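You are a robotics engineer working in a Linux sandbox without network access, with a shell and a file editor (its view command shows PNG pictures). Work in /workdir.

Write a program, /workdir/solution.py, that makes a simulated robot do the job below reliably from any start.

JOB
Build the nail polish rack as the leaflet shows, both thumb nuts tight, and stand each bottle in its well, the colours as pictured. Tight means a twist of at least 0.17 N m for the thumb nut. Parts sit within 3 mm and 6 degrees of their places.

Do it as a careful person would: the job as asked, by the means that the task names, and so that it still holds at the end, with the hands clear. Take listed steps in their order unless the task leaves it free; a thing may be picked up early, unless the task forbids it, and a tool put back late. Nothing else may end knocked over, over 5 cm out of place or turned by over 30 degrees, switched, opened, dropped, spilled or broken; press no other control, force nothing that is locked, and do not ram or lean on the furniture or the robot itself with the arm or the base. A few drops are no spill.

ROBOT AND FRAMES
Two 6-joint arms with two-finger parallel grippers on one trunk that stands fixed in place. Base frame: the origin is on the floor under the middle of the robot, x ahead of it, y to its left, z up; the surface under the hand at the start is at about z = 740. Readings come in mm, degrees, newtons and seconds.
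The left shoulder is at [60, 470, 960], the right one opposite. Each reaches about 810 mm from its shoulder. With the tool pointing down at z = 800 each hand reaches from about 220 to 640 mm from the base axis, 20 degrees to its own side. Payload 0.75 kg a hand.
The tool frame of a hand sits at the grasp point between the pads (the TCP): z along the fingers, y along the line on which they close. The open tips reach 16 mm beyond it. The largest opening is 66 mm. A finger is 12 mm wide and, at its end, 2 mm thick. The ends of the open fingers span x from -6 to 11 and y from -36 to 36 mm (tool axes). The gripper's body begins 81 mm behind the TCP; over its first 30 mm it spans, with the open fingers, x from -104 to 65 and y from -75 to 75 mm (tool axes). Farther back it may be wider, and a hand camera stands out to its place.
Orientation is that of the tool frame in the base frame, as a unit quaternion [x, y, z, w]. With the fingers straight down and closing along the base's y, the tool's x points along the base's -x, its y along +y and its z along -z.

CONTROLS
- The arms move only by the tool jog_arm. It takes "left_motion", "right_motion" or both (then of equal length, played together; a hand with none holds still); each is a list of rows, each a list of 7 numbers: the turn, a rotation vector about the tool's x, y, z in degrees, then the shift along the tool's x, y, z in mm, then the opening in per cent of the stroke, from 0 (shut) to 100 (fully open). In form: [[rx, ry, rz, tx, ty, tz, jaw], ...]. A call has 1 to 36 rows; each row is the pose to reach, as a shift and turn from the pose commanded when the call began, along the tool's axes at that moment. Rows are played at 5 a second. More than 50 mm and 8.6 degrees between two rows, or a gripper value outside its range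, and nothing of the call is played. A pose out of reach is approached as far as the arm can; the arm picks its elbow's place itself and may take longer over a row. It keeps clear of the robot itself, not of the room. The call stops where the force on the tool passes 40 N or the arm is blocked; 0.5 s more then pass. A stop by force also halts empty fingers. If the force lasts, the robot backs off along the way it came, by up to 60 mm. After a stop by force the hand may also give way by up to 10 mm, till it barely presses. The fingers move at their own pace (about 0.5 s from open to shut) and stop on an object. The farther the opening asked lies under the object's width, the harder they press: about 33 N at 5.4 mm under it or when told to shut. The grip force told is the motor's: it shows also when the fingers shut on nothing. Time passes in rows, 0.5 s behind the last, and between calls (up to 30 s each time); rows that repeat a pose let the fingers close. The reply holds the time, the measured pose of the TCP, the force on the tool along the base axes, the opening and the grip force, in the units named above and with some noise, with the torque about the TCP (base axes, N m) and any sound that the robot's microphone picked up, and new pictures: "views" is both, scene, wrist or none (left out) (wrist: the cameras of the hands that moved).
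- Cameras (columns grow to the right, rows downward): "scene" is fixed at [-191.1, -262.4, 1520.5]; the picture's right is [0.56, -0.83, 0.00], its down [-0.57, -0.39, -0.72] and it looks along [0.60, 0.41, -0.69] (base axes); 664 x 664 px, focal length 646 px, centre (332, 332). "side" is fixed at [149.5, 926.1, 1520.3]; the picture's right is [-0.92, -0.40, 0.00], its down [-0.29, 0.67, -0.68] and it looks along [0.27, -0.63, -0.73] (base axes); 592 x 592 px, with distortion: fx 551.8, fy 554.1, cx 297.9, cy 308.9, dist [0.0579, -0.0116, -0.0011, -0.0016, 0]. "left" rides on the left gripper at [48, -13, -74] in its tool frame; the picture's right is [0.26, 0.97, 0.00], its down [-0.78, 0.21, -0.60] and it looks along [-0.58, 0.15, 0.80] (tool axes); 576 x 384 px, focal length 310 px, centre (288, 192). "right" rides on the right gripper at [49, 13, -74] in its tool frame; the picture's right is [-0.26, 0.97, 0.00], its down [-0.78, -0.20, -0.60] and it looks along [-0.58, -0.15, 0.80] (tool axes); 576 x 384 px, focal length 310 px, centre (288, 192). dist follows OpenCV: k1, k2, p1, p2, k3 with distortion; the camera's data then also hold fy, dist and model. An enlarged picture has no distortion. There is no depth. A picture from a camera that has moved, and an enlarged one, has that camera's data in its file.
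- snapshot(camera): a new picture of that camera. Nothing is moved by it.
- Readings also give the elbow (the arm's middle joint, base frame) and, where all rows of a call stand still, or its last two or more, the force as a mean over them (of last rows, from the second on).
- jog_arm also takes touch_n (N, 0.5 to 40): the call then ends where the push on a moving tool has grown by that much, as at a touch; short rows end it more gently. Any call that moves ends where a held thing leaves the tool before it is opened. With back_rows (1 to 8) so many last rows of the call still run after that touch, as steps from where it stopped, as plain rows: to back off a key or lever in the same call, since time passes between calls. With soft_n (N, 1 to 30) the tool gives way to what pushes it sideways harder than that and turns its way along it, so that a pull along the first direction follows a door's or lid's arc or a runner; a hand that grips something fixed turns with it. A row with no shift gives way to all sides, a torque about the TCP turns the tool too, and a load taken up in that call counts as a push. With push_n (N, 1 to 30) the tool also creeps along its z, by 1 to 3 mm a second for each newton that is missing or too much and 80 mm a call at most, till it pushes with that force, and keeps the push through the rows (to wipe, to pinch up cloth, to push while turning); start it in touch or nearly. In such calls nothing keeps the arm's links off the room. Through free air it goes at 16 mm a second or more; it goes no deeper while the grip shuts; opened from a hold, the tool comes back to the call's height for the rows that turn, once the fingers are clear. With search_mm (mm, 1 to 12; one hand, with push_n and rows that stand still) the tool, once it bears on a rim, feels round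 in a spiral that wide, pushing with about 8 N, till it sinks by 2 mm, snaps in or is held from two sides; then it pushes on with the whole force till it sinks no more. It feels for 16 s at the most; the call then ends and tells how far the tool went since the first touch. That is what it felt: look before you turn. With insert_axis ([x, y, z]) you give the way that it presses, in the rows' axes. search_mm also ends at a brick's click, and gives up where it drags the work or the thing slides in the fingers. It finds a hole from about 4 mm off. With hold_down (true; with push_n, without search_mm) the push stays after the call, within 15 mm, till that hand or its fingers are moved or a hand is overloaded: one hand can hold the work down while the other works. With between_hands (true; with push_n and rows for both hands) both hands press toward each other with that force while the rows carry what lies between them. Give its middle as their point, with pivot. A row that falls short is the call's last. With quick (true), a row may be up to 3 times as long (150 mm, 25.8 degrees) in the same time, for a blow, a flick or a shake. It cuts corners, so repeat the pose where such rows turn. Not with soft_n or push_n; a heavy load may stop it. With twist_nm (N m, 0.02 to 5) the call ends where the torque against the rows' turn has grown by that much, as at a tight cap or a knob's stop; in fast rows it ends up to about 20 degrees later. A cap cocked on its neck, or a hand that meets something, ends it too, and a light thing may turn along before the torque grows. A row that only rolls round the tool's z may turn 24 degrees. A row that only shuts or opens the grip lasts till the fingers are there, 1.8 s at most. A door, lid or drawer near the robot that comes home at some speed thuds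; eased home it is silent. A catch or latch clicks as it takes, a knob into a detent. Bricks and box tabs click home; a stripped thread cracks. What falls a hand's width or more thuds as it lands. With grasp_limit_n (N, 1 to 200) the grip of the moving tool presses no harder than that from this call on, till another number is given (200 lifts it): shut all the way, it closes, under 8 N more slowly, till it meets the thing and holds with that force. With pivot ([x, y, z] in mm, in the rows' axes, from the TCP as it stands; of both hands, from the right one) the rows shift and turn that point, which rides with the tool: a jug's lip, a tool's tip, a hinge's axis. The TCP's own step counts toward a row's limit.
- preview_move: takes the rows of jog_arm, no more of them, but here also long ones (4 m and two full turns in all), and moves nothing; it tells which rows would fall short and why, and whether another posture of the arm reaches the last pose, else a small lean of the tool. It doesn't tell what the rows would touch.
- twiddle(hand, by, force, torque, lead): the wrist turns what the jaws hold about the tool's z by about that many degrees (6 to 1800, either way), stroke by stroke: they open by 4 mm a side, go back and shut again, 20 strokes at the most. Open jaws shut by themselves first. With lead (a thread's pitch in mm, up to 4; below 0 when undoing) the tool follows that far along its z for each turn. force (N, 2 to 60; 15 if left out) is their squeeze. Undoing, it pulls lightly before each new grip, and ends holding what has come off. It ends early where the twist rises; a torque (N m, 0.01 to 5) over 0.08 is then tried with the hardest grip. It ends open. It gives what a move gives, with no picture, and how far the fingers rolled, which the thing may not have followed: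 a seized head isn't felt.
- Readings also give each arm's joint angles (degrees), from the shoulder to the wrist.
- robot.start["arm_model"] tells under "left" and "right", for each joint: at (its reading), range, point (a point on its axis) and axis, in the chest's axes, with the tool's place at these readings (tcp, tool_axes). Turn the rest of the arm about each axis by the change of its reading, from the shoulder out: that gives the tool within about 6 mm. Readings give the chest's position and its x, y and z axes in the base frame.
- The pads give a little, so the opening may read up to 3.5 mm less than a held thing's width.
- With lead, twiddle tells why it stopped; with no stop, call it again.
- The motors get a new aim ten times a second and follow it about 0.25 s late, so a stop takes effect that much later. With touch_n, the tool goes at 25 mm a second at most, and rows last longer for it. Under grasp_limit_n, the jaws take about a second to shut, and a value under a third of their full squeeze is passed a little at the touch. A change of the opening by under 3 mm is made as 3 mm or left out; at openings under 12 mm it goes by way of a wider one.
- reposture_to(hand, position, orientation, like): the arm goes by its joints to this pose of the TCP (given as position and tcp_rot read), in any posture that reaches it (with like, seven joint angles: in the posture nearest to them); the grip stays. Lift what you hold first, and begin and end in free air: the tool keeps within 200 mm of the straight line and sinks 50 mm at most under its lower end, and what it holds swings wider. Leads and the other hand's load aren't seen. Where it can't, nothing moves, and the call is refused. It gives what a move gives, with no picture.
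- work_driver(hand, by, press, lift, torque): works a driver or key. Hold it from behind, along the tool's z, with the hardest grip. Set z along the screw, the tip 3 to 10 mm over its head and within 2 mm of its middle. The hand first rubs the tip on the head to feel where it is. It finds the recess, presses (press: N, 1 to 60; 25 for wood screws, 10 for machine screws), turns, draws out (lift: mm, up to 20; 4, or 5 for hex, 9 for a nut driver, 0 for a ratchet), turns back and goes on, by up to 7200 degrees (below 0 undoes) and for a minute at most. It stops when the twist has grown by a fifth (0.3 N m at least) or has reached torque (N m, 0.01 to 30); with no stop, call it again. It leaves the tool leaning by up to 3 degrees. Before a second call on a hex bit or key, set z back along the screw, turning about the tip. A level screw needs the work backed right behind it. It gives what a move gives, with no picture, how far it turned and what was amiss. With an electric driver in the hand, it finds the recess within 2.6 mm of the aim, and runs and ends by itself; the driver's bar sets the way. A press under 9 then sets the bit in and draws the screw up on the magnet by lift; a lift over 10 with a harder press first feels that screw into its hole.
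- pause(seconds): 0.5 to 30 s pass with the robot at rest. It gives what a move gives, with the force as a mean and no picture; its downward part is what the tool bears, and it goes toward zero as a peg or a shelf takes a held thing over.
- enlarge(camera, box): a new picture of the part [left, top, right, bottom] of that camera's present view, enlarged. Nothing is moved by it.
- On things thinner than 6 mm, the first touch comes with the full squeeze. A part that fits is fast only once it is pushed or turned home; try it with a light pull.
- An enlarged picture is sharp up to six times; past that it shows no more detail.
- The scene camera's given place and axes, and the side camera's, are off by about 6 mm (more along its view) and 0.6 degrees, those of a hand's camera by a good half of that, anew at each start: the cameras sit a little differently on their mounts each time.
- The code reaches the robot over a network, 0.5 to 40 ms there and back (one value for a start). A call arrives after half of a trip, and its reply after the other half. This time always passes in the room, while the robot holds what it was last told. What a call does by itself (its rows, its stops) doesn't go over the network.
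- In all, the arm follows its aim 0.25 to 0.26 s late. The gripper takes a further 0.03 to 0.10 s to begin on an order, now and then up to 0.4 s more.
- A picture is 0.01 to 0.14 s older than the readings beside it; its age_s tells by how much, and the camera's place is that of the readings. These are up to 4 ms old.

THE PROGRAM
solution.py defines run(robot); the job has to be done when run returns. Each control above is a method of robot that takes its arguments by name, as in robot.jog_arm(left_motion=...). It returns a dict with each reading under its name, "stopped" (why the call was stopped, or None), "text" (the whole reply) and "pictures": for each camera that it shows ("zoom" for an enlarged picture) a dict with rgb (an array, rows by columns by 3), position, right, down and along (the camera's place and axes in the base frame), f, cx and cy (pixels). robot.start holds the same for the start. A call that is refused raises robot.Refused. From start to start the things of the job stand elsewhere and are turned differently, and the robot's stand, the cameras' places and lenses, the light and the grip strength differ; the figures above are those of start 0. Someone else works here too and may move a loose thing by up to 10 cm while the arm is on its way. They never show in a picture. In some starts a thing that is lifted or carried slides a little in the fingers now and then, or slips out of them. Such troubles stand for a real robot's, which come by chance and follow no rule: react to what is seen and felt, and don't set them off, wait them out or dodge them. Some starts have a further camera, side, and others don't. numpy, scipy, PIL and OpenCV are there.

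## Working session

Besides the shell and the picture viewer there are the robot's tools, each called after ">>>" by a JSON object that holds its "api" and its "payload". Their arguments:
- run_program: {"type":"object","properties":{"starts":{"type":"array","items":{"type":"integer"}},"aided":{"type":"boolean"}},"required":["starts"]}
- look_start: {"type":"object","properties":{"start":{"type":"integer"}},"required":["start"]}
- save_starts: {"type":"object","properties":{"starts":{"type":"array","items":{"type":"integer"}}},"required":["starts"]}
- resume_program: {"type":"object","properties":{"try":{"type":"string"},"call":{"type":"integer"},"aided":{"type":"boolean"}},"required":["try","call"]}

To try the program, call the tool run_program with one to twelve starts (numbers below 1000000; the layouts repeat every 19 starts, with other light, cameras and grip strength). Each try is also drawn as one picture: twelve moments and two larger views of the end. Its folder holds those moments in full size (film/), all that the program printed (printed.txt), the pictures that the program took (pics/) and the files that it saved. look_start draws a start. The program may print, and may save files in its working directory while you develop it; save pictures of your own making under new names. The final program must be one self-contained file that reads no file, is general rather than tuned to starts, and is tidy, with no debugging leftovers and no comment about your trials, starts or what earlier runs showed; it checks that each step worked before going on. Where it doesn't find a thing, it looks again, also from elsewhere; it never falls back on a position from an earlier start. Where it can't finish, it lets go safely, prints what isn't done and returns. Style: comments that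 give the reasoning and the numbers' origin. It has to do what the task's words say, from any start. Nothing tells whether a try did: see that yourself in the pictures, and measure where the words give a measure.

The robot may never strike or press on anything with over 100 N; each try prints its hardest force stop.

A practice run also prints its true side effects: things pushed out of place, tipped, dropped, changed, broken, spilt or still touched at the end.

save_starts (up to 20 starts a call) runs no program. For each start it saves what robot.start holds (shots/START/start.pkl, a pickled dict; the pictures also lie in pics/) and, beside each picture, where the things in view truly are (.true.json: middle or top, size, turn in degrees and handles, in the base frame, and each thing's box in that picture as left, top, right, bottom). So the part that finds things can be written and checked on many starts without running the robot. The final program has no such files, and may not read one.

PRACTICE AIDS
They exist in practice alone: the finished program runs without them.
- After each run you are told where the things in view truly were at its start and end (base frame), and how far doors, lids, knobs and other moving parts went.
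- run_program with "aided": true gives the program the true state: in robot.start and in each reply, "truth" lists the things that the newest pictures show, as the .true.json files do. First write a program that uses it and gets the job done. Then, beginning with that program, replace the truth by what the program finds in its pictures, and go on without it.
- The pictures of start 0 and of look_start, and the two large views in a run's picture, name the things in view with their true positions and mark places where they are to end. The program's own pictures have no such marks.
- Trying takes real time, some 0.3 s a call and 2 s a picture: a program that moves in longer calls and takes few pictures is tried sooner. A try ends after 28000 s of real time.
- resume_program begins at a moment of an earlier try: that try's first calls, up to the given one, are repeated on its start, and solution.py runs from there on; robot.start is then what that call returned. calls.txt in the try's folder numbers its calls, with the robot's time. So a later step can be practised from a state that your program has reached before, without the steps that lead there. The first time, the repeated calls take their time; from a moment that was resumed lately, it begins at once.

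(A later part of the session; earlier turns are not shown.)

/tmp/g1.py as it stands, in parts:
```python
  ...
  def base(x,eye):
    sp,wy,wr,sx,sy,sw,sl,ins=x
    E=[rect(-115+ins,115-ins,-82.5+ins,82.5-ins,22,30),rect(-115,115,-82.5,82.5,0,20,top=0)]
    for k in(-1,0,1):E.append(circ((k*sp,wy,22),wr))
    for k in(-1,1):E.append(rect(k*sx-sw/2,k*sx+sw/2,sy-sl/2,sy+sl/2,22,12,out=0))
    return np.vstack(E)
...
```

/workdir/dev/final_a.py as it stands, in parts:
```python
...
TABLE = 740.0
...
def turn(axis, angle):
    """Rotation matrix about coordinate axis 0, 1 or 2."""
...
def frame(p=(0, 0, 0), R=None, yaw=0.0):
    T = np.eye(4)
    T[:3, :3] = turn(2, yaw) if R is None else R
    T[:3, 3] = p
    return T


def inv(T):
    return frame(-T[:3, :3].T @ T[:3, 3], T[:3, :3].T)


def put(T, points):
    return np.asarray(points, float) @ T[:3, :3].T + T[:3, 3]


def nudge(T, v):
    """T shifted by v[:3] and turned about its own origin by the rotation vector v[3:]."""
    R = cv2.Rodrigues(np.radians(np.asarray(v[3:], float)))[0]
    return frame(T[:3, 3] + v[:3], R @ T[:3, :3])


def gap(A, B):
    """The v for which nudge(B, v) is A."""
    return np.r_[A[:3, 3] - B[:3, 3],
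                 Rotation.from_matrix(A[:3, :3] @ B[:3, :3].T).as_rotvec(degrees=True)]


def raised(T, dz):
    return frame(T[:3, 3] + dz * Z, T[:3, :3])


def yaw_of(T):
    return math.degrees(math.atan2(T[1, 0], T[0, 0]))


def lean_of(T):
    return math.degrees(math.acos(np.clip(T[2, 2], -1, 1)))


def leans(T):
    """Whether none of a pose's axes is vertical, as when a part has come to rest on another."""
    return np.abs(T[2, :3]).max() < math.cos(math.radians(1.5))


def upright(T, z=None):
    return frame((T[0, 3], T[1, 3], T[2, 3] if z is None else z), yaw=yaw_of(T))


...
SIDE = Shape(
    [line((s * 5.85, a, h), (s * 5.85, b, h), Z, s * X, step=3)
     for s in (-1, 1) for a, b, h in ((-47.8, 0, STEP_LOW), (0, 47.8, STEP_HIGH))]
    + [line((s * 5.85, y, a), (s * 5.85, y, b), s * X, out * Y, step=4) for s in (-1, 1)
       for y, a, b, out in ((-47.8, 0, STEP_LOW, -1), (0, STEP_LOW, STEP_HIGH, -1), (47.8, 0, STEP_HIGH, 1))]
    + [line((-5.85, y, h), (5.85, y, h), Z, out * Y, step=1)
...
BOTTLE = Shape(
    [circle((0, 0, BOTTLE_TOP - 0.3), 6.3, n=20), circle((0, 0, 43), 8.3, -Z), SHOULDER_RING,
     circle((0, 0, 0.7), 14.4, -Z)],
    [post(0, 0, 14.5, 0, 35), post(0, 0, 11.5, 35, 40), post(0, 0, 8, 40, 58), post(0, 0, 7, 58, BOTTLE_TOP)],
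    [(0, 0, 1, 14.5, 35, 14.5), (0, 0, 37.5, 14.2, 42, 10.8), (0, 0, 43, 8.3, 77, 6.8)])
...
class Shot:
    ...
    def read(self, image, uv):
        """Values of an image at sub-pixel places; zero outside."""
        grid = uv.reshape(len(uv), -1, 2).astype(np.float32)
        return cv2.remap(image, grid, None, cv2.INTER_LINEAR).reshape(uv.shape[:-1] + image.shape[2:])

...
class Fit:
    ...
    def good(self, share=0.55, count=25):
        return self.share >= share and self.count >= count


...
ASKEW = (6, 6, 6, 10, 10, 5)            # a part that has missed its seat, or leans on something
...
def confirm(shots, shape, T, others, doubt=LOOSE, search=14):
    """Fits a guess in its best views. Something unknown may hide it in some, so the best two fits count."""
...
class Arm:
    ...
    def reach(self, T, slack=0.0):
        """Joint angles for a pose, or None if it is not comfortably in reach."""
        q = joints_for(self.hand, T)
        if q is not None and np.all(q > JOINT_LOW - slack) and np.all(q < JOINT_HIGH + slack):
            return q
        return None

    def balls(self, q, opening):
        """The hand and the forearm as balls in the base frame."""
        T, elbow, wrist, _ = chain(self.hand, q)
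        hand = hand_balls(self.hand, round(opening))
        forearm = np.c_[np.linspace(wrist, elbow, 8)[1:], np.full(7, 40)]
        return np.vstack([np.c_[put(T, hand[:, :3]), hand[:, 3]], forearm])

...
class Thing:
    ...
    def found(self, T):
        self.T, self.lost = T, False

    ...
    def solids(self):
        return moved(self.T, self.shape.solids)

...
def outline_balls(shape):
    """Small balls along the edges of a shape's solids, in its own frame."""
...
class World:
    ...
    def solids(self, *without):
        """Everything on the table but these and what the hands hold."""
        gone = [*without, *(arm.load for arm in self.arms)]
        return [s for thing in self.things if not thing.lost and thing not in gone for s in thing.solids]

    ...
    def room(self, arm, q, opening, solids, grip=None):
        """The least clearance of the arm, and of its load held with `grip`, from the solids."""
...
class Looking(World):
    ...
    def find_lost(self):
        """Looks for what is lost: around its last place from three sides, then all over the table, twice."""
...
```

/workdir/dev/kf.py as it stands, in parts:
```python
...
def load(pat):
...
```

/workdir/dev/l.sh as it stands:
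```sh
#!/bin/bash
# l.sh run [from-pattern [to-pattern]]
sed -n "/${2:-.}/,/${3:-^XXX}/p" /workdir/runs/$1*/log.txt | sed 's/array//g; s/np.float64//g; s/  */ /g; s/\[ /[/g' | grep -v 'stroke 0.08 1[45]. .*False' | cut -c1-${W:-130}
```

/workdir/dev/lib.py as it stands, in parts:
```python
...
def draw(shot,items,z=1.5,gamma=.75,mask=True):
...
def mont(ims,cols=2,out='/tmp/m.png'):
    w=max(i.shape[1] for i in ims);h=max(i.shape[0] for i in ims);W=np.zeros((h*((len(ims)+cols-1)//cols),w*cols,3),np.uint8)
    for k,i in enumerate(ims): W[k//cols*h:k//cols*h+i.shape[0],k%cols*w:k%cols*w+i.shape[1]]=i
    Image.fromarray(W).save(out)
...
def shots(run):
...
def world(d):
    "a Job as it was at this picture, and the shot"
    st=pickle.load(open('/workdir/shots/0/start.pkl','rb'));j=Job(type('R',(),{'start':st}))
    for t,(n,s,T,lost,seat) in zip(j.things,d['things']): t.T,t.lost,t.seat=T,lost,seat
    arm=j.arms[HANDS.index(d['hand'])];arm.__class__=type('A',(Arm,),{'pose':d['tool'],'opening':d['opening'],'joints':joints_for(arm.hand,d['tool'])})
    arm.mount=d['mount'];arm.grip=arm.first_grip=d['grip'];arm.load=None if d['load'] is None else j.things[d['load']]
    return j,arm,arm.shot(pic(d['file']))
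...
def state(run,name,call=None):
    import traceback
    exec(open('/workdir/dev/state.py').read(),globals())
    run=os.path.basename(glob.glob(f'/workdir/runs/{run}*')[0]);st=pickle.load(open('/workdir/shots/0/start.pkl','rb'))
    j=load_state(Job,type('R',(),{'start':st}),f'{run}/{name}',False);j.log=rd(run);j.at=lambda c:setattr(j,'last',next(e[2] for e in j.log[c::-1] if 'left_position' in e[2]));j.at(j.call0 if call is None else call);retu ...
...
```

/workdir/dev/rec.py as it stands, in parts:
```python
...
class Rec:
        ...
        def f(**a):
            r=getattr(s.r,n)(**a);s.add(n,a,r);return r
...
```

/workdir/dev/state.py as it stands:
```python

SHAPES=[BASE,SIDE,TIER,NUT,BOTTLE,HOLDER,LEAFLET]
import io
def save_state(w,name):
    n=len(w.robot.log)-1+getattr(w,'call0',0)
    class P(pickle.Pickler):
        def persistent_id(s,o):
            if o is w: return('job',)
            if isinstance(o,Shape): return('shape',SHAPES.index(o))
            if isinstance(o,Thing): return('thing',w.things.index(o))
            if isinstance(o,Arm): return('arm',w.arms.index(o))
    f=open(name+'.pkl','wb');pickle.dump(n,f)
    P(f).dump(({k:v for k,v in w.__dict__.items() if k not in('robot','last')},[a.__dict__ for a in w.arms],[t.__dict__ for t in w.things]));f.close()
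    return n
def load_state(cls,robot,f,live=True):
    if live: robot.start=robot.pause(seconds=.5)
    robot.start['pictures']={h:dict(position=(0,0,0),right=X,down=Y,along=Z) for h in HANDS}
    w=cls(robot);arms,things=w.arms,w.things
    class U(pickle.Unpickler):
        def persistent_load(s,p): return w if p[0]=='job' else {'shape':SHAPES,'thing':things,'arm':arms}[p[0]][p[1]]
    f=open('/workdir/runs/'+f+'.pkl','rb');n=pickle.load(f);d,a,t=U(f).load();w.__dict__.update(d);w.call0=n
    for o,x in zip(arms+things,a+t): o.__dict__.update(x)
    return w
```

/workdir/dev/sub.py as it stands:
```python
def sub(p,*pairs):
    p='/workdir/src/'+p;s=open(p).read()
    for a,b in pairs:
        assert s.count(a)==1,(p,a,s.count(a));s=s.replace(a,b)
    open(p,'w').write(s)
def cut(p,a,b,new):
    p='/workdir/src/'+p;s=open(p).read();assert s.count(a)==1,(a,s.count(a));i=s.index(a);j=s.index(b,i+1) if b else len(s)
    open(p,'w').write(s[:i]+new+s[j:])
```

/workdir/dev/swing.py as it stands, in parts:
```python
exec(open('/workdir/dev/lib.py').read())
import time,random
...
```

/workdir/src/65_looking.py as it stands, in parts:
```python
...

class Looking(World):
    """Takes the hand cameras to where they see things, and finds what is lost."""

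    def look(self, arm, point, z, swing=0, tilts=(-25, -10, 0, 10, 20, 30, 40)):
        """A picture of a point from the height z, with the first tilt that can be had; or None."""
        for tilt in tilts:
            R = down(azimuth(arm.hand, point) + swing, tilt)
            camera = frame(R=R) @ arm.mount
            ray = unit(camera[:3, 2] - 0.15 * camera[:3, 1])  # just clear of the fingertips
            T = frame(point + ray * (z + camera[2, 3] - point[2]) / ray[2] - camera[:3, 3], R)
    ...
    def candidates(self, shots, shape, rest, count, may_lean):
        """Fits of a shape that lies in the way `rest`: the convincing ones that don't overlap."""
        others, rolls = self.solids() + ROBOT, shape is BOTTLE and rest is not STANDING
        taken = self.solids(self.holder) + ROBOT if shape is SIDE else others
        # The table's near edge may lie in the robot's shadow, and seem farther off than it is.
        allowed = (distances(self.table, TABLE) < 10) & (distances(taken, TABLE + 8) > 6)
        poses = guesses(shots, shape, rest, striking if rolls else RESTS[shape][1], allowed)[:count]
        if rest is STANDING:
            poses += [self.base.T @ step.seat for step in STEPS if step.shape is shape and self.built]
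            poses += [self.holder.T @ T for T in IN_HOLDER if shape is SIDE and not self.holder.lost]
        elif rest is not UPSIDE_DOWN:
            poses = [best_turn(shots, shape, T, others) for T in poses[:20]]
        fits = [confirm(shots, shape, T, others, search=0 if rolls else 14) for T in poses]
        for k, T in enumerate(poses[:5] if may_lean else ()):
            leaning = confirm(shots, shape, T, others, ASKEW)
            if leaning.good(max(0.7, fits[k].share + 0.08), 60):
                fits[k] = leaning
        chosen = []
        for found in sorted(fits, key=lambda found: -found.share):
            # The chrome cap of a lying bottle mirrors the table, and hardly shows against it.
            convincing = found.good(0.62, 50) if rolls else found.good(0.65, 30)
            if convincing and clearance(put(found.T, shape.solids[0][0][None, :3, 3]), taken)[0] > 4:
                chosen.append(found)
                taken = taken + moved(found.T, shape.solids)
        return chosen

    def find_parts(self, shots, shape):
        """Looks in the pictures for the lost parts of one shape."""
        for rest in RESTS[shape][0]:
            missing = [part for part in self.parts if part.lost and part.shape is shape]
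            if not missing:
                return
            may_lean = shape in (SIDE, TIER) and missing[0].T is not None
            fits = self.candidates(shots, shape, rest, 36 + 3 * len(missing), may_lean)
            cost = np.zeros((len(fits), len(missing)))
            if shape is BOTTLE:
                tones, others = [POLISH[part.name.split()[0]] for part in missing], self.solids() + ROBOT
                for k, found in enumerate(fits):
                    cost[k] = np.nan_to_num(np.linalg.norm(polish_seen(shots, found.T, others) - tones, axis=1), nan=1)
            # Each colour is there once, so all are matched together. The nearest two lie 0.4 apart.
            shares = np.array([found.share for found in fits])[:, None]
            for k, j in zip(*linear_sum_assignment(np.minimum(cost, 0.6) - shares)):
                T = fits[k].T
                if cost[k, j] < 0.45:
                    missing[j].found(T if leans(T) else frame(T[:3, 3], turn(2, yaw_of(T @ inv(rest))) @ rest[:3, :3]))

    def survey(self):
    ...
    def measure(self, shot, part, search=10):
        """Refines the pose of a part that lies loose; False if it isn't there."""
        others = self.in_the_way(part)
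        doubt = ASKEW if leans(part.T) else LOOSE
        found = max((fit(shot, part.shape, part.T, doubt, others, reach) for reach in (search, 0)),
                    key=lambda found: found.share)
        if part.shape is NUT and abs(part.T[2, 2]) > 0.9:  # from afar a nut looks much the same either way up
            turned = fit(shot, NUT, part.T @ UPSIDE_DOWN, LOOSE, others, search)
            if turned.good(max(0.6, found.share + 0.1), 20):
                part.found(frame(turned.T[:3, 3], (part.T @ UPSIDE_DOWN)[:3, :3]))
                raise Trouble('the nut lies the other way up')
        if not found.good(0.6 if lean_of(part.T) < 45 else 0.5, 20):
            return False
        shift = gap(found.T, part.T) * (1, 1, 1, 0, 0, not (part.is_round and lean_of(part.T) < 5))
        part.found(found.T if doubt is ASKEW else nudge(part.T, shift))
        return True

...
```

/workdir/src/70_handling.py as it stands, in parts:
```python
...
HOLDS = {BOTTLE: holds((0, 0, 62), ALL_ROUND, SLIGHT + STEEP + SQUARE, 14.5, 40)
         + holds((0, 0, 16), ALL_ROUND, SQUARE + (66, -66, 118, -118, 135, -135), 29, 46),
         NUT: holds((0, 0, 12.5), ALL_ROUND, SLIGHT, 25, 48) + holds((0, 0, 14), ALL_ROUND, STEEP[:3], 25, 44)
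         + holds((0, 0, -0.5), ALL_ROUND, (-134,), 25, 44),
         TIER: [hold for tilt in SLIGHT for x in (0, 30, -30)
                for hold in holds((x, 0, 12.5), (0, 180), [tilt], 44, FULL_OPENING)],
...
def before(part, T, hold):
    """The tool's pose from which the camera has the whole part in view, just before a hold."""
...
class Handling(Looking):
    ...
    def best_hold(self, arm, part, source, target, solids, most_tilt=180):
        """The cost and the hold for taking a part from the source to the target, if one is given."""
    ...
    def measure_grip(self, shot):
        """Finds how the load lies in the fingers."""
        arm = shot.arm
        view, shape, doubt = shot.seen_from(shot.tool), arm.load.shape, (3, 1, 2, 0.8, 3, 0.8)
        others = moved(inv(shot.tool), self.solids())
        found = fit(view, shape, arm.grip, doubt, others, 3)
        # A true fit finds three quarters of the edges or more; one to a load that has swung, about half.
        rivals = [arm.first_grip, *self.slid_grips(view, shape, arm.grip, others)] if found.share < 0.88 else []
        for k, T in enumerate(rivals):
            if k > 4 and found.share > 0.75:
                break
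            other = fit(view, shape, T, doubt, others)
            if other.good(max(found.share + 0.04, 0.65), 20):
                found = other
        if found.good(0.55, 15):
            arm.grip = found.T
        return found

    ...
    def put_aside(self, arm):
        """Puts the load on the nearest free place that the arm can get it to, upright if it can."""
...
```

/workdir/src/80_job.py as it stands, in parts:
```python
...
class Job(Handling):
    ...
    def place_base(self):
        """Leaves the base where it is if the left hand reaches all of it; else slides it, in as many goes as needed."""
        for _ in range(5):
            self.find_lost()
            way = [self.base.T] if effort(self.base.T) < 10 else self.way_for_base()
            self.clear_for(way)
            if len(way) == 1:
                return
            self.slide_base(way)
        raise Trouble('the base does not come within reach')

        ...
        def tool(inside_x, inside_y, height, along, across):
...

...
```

```bash
cd /workdir; W=150 dev/l.sh 041_start105 'DROPPED black'; cat > /tmp/t5.py <<'E'
exec(open('/workdir/dev/lib.py').read())
ims=[]
for run,lo,hi in (('041_start99',224,240),('041_start105',136,143),('041_start105',209,214)):
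    for c,d in shots(run).items():
        if lo<=c<=hi and 'file' in d:
            j,arm,shot=world(d)
            if arm.load:
                g=arm.grip;f=j.measure_grip(shot);it=[(BOTTLE,shot.tool@f.T)];print(run,c,f.share,f.count,f.contrast,gap(f.T,g),[ (t['centre'],t['tilt']) for t in d['truth'] or [] if arm.load.name.split()[0] in t['name']],round(lean_of(shot.tool@g)))
            else: it=[(p.shape,p.T) for p in j.parts if not p.lost]
            im=draw(shot,it,z=1,mask=False);cv2.putText(im,f'{run} {c}',(5,20),0,.6,(255,0,0),2);ims.append(im)
mont(ims,3)
E
python3 /tmp/t5.py
```

```text
[128c 309s] DROPPED black bottle [572.5 -500. ] ([546.0, -463.0, 755.0], -148.0, 90)
[128c 309s] find_lost ['black bottle']
[131c 313s] found [547.7 -462.1 754.5] 90 ([546.0, -463.0, 755.0], -148.0, 90)
[131c 313s] body carry False
[132c 313s] found [547.7 -462.1 754.5] 90 ([546.0, -463.0, 755.0], -148.0, 90)
[132c 313s] pick right black bottle 74 [568.3 -495.2]
[139c 364s] put_down right [567.5 -480. ]
 grip 0.79 34 [0.1 -0.1 -23.2 -0. 25.5 0.3]
[141c 369s] TROUBLE the black bottle has turned in the fingers
[142c 374s] put_down right [537.5 -480. ]
 grip 0.74 32 [-0.2 -0.1 0.9 0. -0.3 0.1]
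 grip 0.84 36 [0.4 0.5 -1.4 0. 0.5 0.2]
[151c 397s] found [577.3 -480.3 754.5] 90 ([576.0, -481.0, 754.0], 90.0, 90)
[151c 397s] pick right black bottle 82 [538.3 -480.3]
[158c 407s] put_down right [537.5 -477.5]
 grip 0.98 48 [-0.7 -0. 1. -0. -0.6 0.1]
 grip 0.9 44 [0. 0.1 -0.1 -0. 0. 0. ]
[167c 422s] found [539.2 -478.4 779. ] 0 ([540.0, -480.0, 779.0], 101.0, 0)
[168c 422s] RIGHTED black bottle [539.2 -478.4] ([540.0, -480.0, 779.0], 101.0, 0)
[168c 422s] pick right yellow bottle 0 [249.7 -165.4]
[174c 434s] GAVE UP the way is out of reach
[175c 436s] pick left side 0 [508.2 252.8]
[188c 462s] DROPPED side [352.5 287.5] ([311.0, 348.0, 753.0], -59.0, 83)
[188c 462s] find_lost ['side']
[191c 467s] found [310.2 349.6 750.7] 83 ([311.0, 348.0, 753.0], -59.0, 83)
[191c 467s] pick left side 60 [339.9 299.7]
[198c 501s] put_down left [367.5 305. ]
 grip 0.82 107 [0.2 -0.1 -0.3 -0.2 0.4 -0.2]
 grip 0.78 102 [0.3 -0.2 -0.4 0.3 0.4 -0. ]
[208c 530s] found [369.1 304.6 798.5] 0 ([371.0, 304.0, 798.0], 29.0, 0)
[209c 530s] RIGHTED side [369.1 304.6] ([371.0, 304.0, 798.0], 29.0, 0)
[209c 530s] pick right green bottle 0 [485.6 -392.9]
[211c 540s] heard: thud
[212c 540s] GAVE UP the green bottle is not where it was
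[214c 543s] END
041_start99 226 0.696969696969697 46 14.044993 [ 0.56  0.97 -0.71  0.    0.25  0.01] [([353.0, -198.0, 779.0], 90)] 90
041_start99 229 0.7692307692307693 20 18.847784 [ -3.23   0.98 -15.55   0.03  49.49   0.06] [([354.0, -198.0, 754.0], 90)] 90
041_start99 233 0.7692307692307693 20 27.10625 [-1.41 -0.23 -0.37  0.01 19.67  0.01] [([350.0, -223.0, 794.0], 41)] 90
041_start105 141 0.7906976744186046 34 20.856123 [  0.08  -0.06 -23.17  -0.01  25.53   0.28] [([567.0, -488.0, 803.0], 26)] 1
041_start105 212 0.16666666666666666 18 3.9769533 [ 0.97 -0.78 -0.12 -0.37  0.55  0.  ] [([329.0, -539.0, 779.0], 0)] 0
```

View /tmp/m.png

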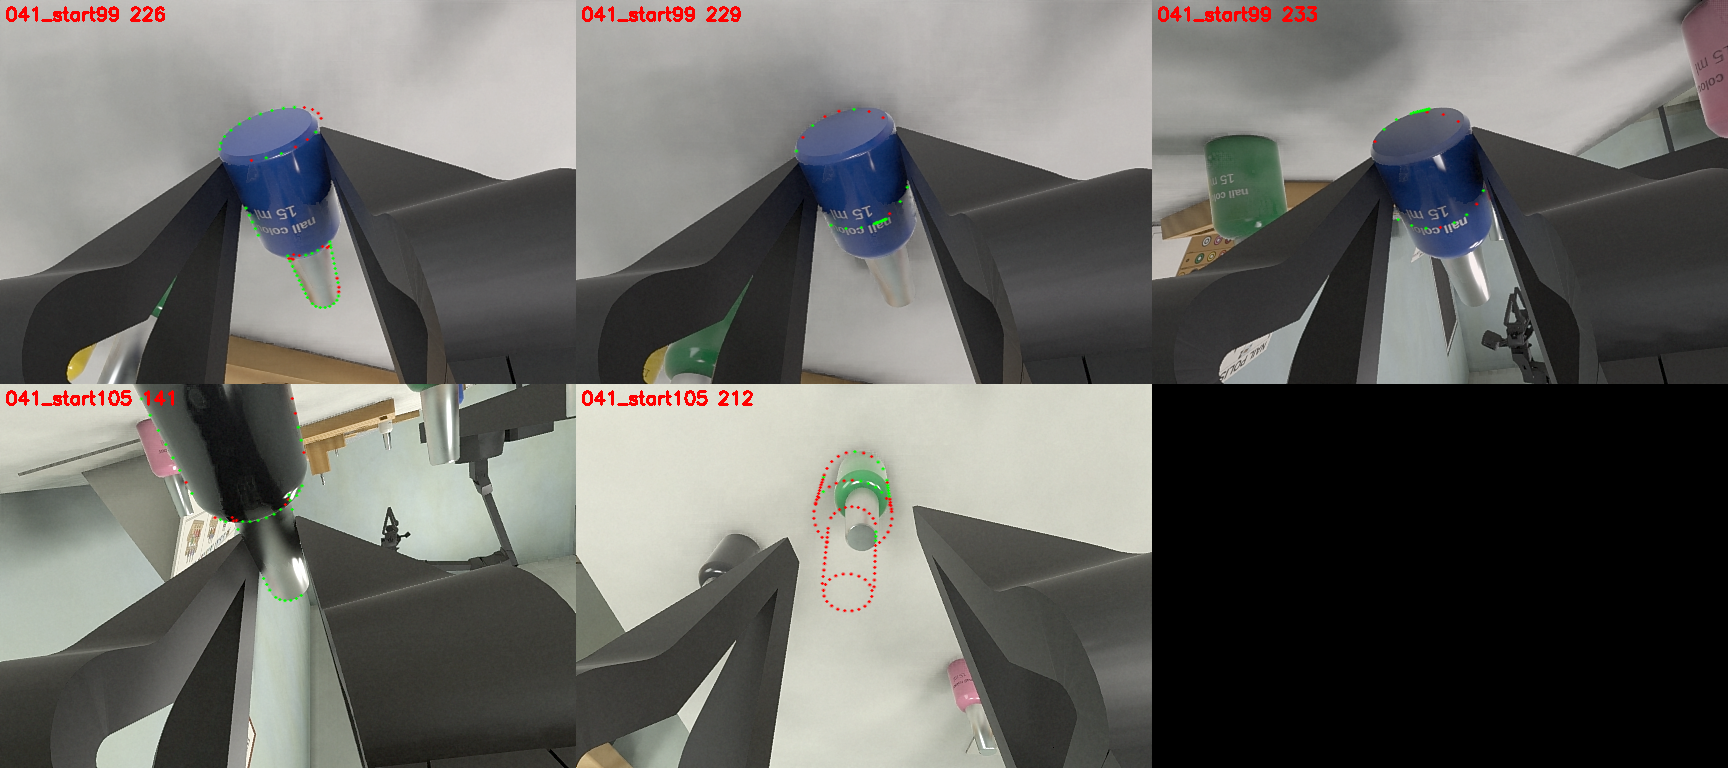

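```bash
cd /workdir; python3 - <<'E'
exec(open('dev/sub.py').read())
sub('70_handling.py',
("""            if other.good(max(found.share + 0.04, 0.65), 20):
""","""            # Seen end on, a part has so few edges that they may fit by chance.
            if other.good(max(found.share + (0.1 if k > 4 else 0.04), 0.65), max(0.75 * found.count, 25)):
"""))
sub('80_job.py',
("""            self.find_lost()
            way = [self.base.T]""","""            self.find_lost()
            for arm in self.arms:
                if arm.load:
                    self.put_aside(arm)
            way = [self.base.T]"""))
E
python3 /tmp/t5.py; cat > /tmp/t6.py <<'E'
exec(open('/workdir/dev/lib.py').read())
j=state('041_start99','r_1');p=j.parts[0]
D=shots('041_start99');d=D[min(c for c in D if c>96)]
for t,(n,s,T,lost,seat) in zip(j.things,d['things']): t.T,t.lost,t.seat=T,lost,seat
p=[p for p in j.parts[:2] if lean_of(p.T)>45][0];print(p.T,j.holder.T[:3,3])
arm=j.left;out=[]
for h in HOLDS[SIDE]:
    tool=p.T@h.tool
    if tool[2,2]>-.5: continue
    q,hi=arm.reach(tool),arm.reach(before(p,p.T,h),2)
    if q is None: out.append((h.tilt,'reach'));continue
    b=arm.balls(q,h.opening)
    out.append((h.tilt,round(h.width),round((b[:,2]-1.3*b[:,3]).min()-TABLE,1),round(j.room(arm,q,h.opening,j.solids(p))),None if hi is None else round(j.room(arm,hi,h.opening,j.solids(p)))))
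print(str(out).replace('np.float64',''))
ims=[]
for c in D:
    if 93<=c<=96:
        _,a,shot=world(D[c]);ims.append(draw(shot,[(SIDE,p.T)],mask=False))
mont(ims,2)
E
python3 /tmp/t6.py
```

```text
041_start99 226 0.696969696969697 46 14.044993 [ 0.56  0.97 -0.71  0.    0.25  0.01] [([353.0, -198.0, 779.0], 90)] 90
041_start99 229 0.676923076923077 44 10.506683 [ 0.14  0.35 -0.3   0.    0.34  0.42] [([354.0, -198.0, 754.0], 90)] 90
041_start99 233 0.6923076923076923 18 25.73348 [ 0.11 -0.12 -0.11  0.03 -0.03  0.03] [([350.0, -223.0, 794.0], 41)] 90
041_start105 141 0.7906976744186046 34 20.856123 [  0.08  -0.06 -23.17  -0.01  25.53   0.28] [([567.0, -488.0, 803.0], 26)] 1
041_start105 212 0.16666666666666666 18 3.9769533 [ 0.97 -0.78 -0.12 -0.37  0.55  0.  ] [([329.0, -539.0, 779.0], 0)] 0
[[ -0.01   0.56   0.83 407.49]
 [ -0.11  -0.83   0.55 278.43]
 [  0.99  -0.08   0.07 741.42]
 [  0.     0.     0.     1.  ]] [578.84 308.02 740.  ]
[(50, 48, (-1.7), -13, 10), (50, 48, (-2.8), -14, 10), (53, 48, (-1.9), -13, 13), (53, 48, (-2.9), -12, 13), (56, 48, (-2.0), -17, 16), (56, 48, (-3.0), -9, 16), (60, 48, (-2.1), -15, 23), (60, 48, (-3.1), -5, 23), (66, 48, (-2.2), -9, 35), (66, 48, (-3.2), 3, 35), (74, 48, (-2.2), 0, 51), (74, 48, (-3.3), 11, 51), (90, 48, (-2.5), 3, 67), (90, 48, (-3.5), 16, 67), (-90, 48, (-2.1), 1, 48), (-90, 48, (-3.1), 15, 48), (82, 48, (-2.1), 2, 59), (82, 48, (-3.1), 14, 59), (-82, 48, (-2.4), 0, 40), (-82, 48, (-3.5), 13, 40), (98, 48, (-3.3), 5, 75), (98, 48, (-4.3), 18, 75), (-98, 48, (-2.3), 2, 56), (-98, 48, (-3.3), 16, 56), (-74, 48, (-3.2), -1, 29), (-74, 48, (-4.2), 10, 29), (105, 48, (-3.8), 6, 81), (105, 48, (-4.8), 20, 81), (-105, 48, (-2.2), 3, 63), (-105, 48, (-3.3), 16, 63)]
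```

View /tmp/m.png

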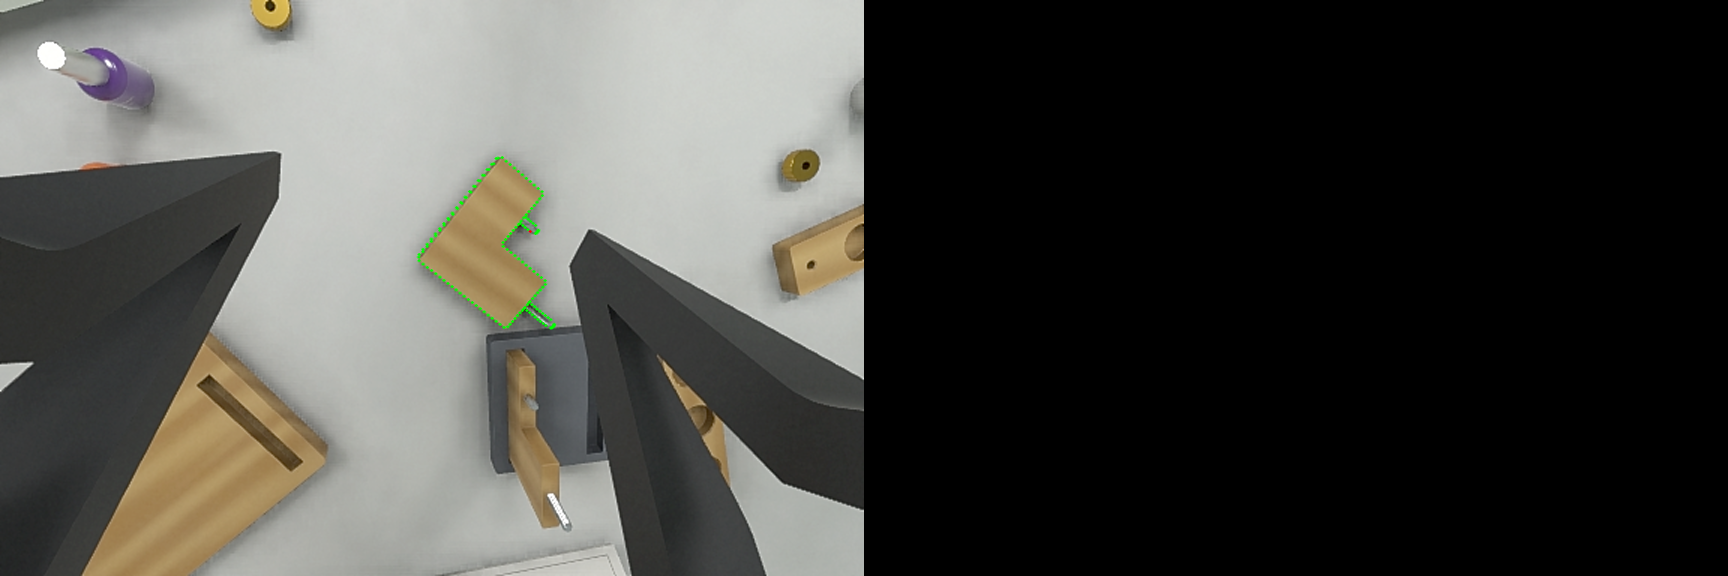

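```bash
cd /workdir; python3 - <<'E'
exec(open('dev/sub.py').read())
sub('65_looking.py',
("""            leaning = confirm(shots, shape, T, others, ASKEW)
            if leaning.good(max(0.7, fits[k].share + 0.08), 60):
                fits[k] = leaning
""","""            leaning = confirm(shots, shape, T, others, ASKEW)
            level = confirm(shots, shape, upright(leaning.T @ inv(rest), TABLE) @ rest, others, search=5)
            fits[k] = max(fits[k], level, key=lambda found: found.share)
            if leaning.good(max(0.7, fits[k].share + 0.08), 60):
                fits[k] = leaning
"""),
("""                    missing[j].found(T if leans(T) else frame(T[:3, 3], turn(2, yaw_of(T @ inv(rest))) @ rest[:3, :3]))
""","""                    level = frame(T[:3, 3], turn(2, yaw_of(T @ inv(rest))) @ rest[:3, :3])
                    missing[j].found(on_table(shape, T) if leans(T) else level)
"""),
("""        part.found(found.T if doubt is ASKEW else nudge(part.T, shift))
""","""        part.found(on_table(part.shape, found.T) if doubt is ASKEW else nudge(part.T, shift))
"""),
("""class Looking(World):
""",'''def on_table(shape, T):
    """A picture tells depth poorly; this lifts a fitted pose that has sunk into the table."""
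    return raised(T, max(0, TABLE - put(T, outline_balls(shape)[:, :3])[:, 2].min()))


class Looking(World):
'''))
E
cat dev/lying.py; cat > /tmp/t7.py <<'E'
exec(open('/workdir/dev/lib.py').read())
for run,st,lo,hi in (('041_start99','r_1',93,96),('041_start99','r_4',179,182),('041_start105','r_4',188,191),('041_start105','r_1',90,100),('041_start95','r_1',90,97),('041_start95','r_4',192,200)):
    j=state(run,st);D=shots(run);cs=[c for c in D if j.call0<=c<=j.call0+3 and 'find_lost' in D[c]['by']][:1]
    S=[]
    for c in cs:
        _,a,shot=world(D[c]);S.append(shot)
    p=[p for p in j.parts if p.lost][0];j.find_parts(S,SIDE)
    print(run,cs,p.lost,put(p.T,(0,0,58.5)),round(lean_of(p.T)),leans(p.T),[(t['centre'],t['tilt']) for t in D[cs[0]]['truth'] if 'side' in t['name']],j.best_hold(j.left,p,p.T,None,j.solids(p))[0])
E
python3 /tmp/t7.py
```

```text
exec(open('/workdir/dev/lib.py').read());import time
def cases(runs):
    for run in runs:
        S=shots(run);cs=sorted(S);groups=[];prev=None
        for c in cs:
            d=S[c];lost=[i for i,t in enumerate(d['things']) if t[3]]
            if 'find_lost' in d['by'] and 'look' in d['by'] and lost:
                if prev!=lost or c-groups[-1][1][-1]>4: groups.append((lost[0],[]))
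                groups[-1][1].append(c);prev=lost
            else: prev=None
        for i,g in groups: yield run,i,[S[c] for c in g]
def setup(run,ds):
    j=state(run,'s_survey');j.table=TAB(run)
    for t,(n,s,T,lost,seat) in zip(j.things,ds[0]['things']): t.T,t.lost,t.seat=T,lost,seat
    return j,[world(d)[2] for d in ds]
@functools.cache
def TAB(run):
    for n in ('r_0','r_1','s_0'):
        try: return state(run,n).table
        except FileNotFoundError: pass
def true_of(d,p):
    t=[x for x in d['truth'] if p.name.split()[0] in x['name']];return min(t,key=lambda x:size(x['centre'][:2]-p.T[:2,3]),default=None)
041_start99 [95] False [456.15 310.63 754.1 ] 86 True [([450.0, 315.0, 746.0], 90), ([565.0, 282.0, 804.0], 0)] 78.17174784456256
041_start99 [181] False [382.15 383.07 746.08] 90 False [([450.0, 315.0, 746.0], 90), ([375.0, 386.0, 754.0], 82)] 57.209412932918866
041_start105 [190] False [310.21 349.6  757.92] 83 True [([540.0, 438.0, 798.0], 0), ([311.0, 348.0, 753.0], 83)] 72.14063260029796
041_start105 [94] False [554.35 496.16 759.72] 80 True [([554.0, 495.0, 754.0], 82), ([509.0, 252.0, 804.0], 0)] 55.677755439186846
041_start95 [95] False [476.49 343.12 745.99] 90 False [([478.0, 341.0, 746.0], 90), ([342.0, 276.0, 804.0], 0)] 79.72613167803559
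041_start95 [197] False [481.06 129.02 745.97] 90 False [([484.0, 400.0, 798.0], 0), ([480.0, 127.0, 746.0], 90)] 86.49138138168091
```

```bash
cd /workdir; python3 - <<'E'
exec(open('dev/sub.py').read())
sub('65_looking.py',
("""            level = confirm(shots, shape, upright(leaning.T @ inv(rest), TABLE) @ rest, others, search=5)
            fits[k] = max(fits[k], level, key=lambda found: found.share)
""",""))
cut('65_looking.py',"def on_table(shape, T):","class Looking(World):",
'''def on_table(shape, T):
    """A picture tells a lean poorly. This rights a fitted pose about its middle till it is out of the table."""
    up, middle = T[:3, np.abs(T[2, :3]).argmax()], put(T, shape.height / 2 * Z)
    for share in np.linspace(0, 1, 11):
        pose = frame(middle, cv2.Rodrigues(share * np.sign(up[2]) * np.cross(up, Z))[0]) @ frame(-middle) @ T
        sunk = TABLE - put(pose, outline_balls(shape)[:, :3])[:, 2].min()
        if sunk < 1:
            break
    return raised(pose, max(0, sunk))


''')
E
python3 /tmp/t7.py;  timeout 500 python3 dev/swing.py
```

```text
041_start99 [95] False [456.15 310.63 746.02] 90 False [([450.0, 315.0, 746.0], 90), ([565.0, 282.0, 804.0], 0)] 80.49111045084517
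041_start99 [181] False [382.15 383.07 746.08] 90 False [([450.0, 315.0, 746.0], 90), ([375.0, 386.0, 754.0], 82)] 57.209412932918866
041_start105 [190] False [310.21 349.6  750.84] 87 True [([540.0, 438.0, 798.0], 0), ([311.0, 348.0, 753.0], 83)] 77.0664758983024
041_start105 [94] False [554.35 496.16 754.33] 84 True [([554.0, 495.0, 754.0], 82), ([509.0, 252.0, 804.0], 0)] 55.852518686506045
041_start95 [95] False [476.49 343.12 745.99] 90 False [([478.0, 341.0, 746.0], 90), ([342.0, 276.0, 804.0], 0)] 79.72613167803559
041_start95 [197] False [481.06 129.02 745.97] 90 False [([484.0, 400.0, 798.0], 0), ([480.0, 127.0, 746.0], 90)] 86.49138138168091
710 18
wrong 036_start78/pics/690_left.png white bottle 0 -36 ref 0.83 23 got 0.85 24 66 0
[(('bottle', 'ok'), 56), (('bottle', 'wrong'), 1), (('nut', 'ok'), 8), (('side', 'ok'), 15), (('tier', 'ok'), 8)] 4.29 s
```

```bash
cd /workdir; cat src/*.py > solution.py; python3 -m py_compile solution.py && echo ok; wc -l solution.py; awk 'length>120' solution.py | wc -l; grep -n "truth\|open(\|pickle\|imwrite\|DEBUG\|start [0-9]" solution.py | head; diff dev/final_a.py solution.py | head -300
```

```text
ok
2138 solution.py
0
1226a1227,1237
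> def on_table(shape, T):
>     """A picture tells a lean poorly. This rights a fitted pose about its middle till it is out of the table."""
>     up, middle = T[:3, np.abs(T[2, :3]).argmax()], put(T, shape.height / 2 * Z)
>     for share in np.linspace(0, 1, 11):
>         pose = frame(middle, cv2.Rodrigues(share * np.sign(up[2]) * np.cross(up, Z))[0]) @ frame(-middle) @ T
>         sunk = TABLE - put(pose, outline_balls(shape)[:, :3])[:, 2].min()
>         if sunk < 1:
>             break
>     return raised(pose, max(0, sunk))
> 
> 
1340c1351,1352
<                     missing[j].found(T if leans(T) else frame(T[:3, 3], turn(2, yaw_of(T @ inv(rest))) @ rest[:3, :3]))
---
>                     level = frame(T[:3, 3], turn(2, yaw_of(T @ inv(rest))) @ rest[:3, :3])
>                     missing[j].found(on_table(shape, T) if leans(T) else level)
1403c1415
<         part.found(found.T if doubt is ASKEW else nudge(part.T, shift))
---
>         part.found(on_table(part.shape, found.T) if doubt is ASKEW else nudge(part.T, shift))
1429c1441
< SQUARE = (90, -90, -74, 105, -105)
---
> SQUARE = (90, -90, 82, -82, 98, -98, -74, 105, -105)
1431,1432c1443,1446
< # Bottles are taken by the cap, which leaves room beside their neighbours in the rack.
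< HOLDS = {BOTTLE: holds((0, 0, 62), ALL_ROUND, SLIGHT + STEEP + SQUARE, 14.5, 40),
---
> # Bottles are taken by the cap, which leaves room beside their neighbours in the rack; by the body only
> # to carry a fallen one into the open.
> HOLDS = {BOTTLE: holds((0, 0, 62), ALL_ROUND, SLIGHT + STEEP + SQUARE, 14.5, 40)
>          + holds((0, 0, 16), ALL_ROUND, SQUARE + (66, -66, 118, -118, 135, -135), 29, 46),
1499c1513
<             key = hold.tilt if part.is_round else id(hold)
---
>             key = (hold.tilt, hold.width) if part.is_round else id(hold)
1531c1545
<         """The likeliest poses of a load that may have slid and swung between the pads."""
---
>         """Poses of a load that may have slid and swung between the pads: one for each angle, the likeliest first."""
1542c1556
<         return [T for _, T in sorted(options, key=lambda option: -option[0])[:4]]
---
>         return [T for _, T in sorted(options, key=lambda option: -option[0])]
1550c1564,1568
<         for T in [arm.first_grip, *self.slid_grips(view, shape, arm.grip, others)] if found.share < 0.88 else ():
---
>         # A true fit finds three quarters of the edges or more; one to a load that has swung, about half.
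>         rivals = [arm.first_grip, *self.slid_grips(view, shape, arm.grip, others)] if found.share < 0.88 else []
>         for k, T in enumerate(rivals):
>             if k > 4 and found.share > 0.75:
>                 break
1552c1570,1571
<             if other.good(max(found.share + 0.04, 0.65), 20):
---
>             # Seen end on, a part has so few edges that they may fit by chance.
>             if other.good(max(found.share + (0.1 if k > 4 else 0.04), 0.65), max(0.75 * found.count, 25)):
1588a1608,1612
>     def holds_as_before(self, arm):
>         """Whether a new picture shows the load, and shows it swung by less than would topple a bottle."""
>         grip = arm.grip
>         return self.measure_grip(arm.shot()).good(0.6, 15) and size(gap(arm.grip, grip)[3:]) < 6
> 
1592c1616
<         for _ in range(3):
---
>         for tries_left in (3, 2, 1, 0):
1596,1602c1620,1626
<             grip = arm.grip
<             self.go(arm, raised(place @ inv(grip), 25))
<             self.measure_grip(arm.shot())
<             if size(gap(arm.grip, grip)[3:]) < 6:
<                 break
<         arm.glide(raised(place @ inv(arm.grip), 6), 8)
<         arm.glide(raised(place @ inv(arm.grip), -5), 3, free=False)
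---
>             self.go(arm, raised(place @ inv(arm.grip), 25 if tries_left % 2 else 45))
>             if self.holds_as_before(arm) or not tries_left:
>                 arm.glide(raised(place @ inv(arm.grip), 6), 8)
>                 arm.glide(raised(place @ inv(arm.grip), -5), 3, free=False)
>                 if not tries_left or self.holds_as_before(arm):
>                     break
>                 self.rise(arm, arm.pose[2, 3] + 25, 8)
1814a1839,1841
>             for arm in self.arms:
>                 if arm.load:
>                     self.put_aside(arm)
```

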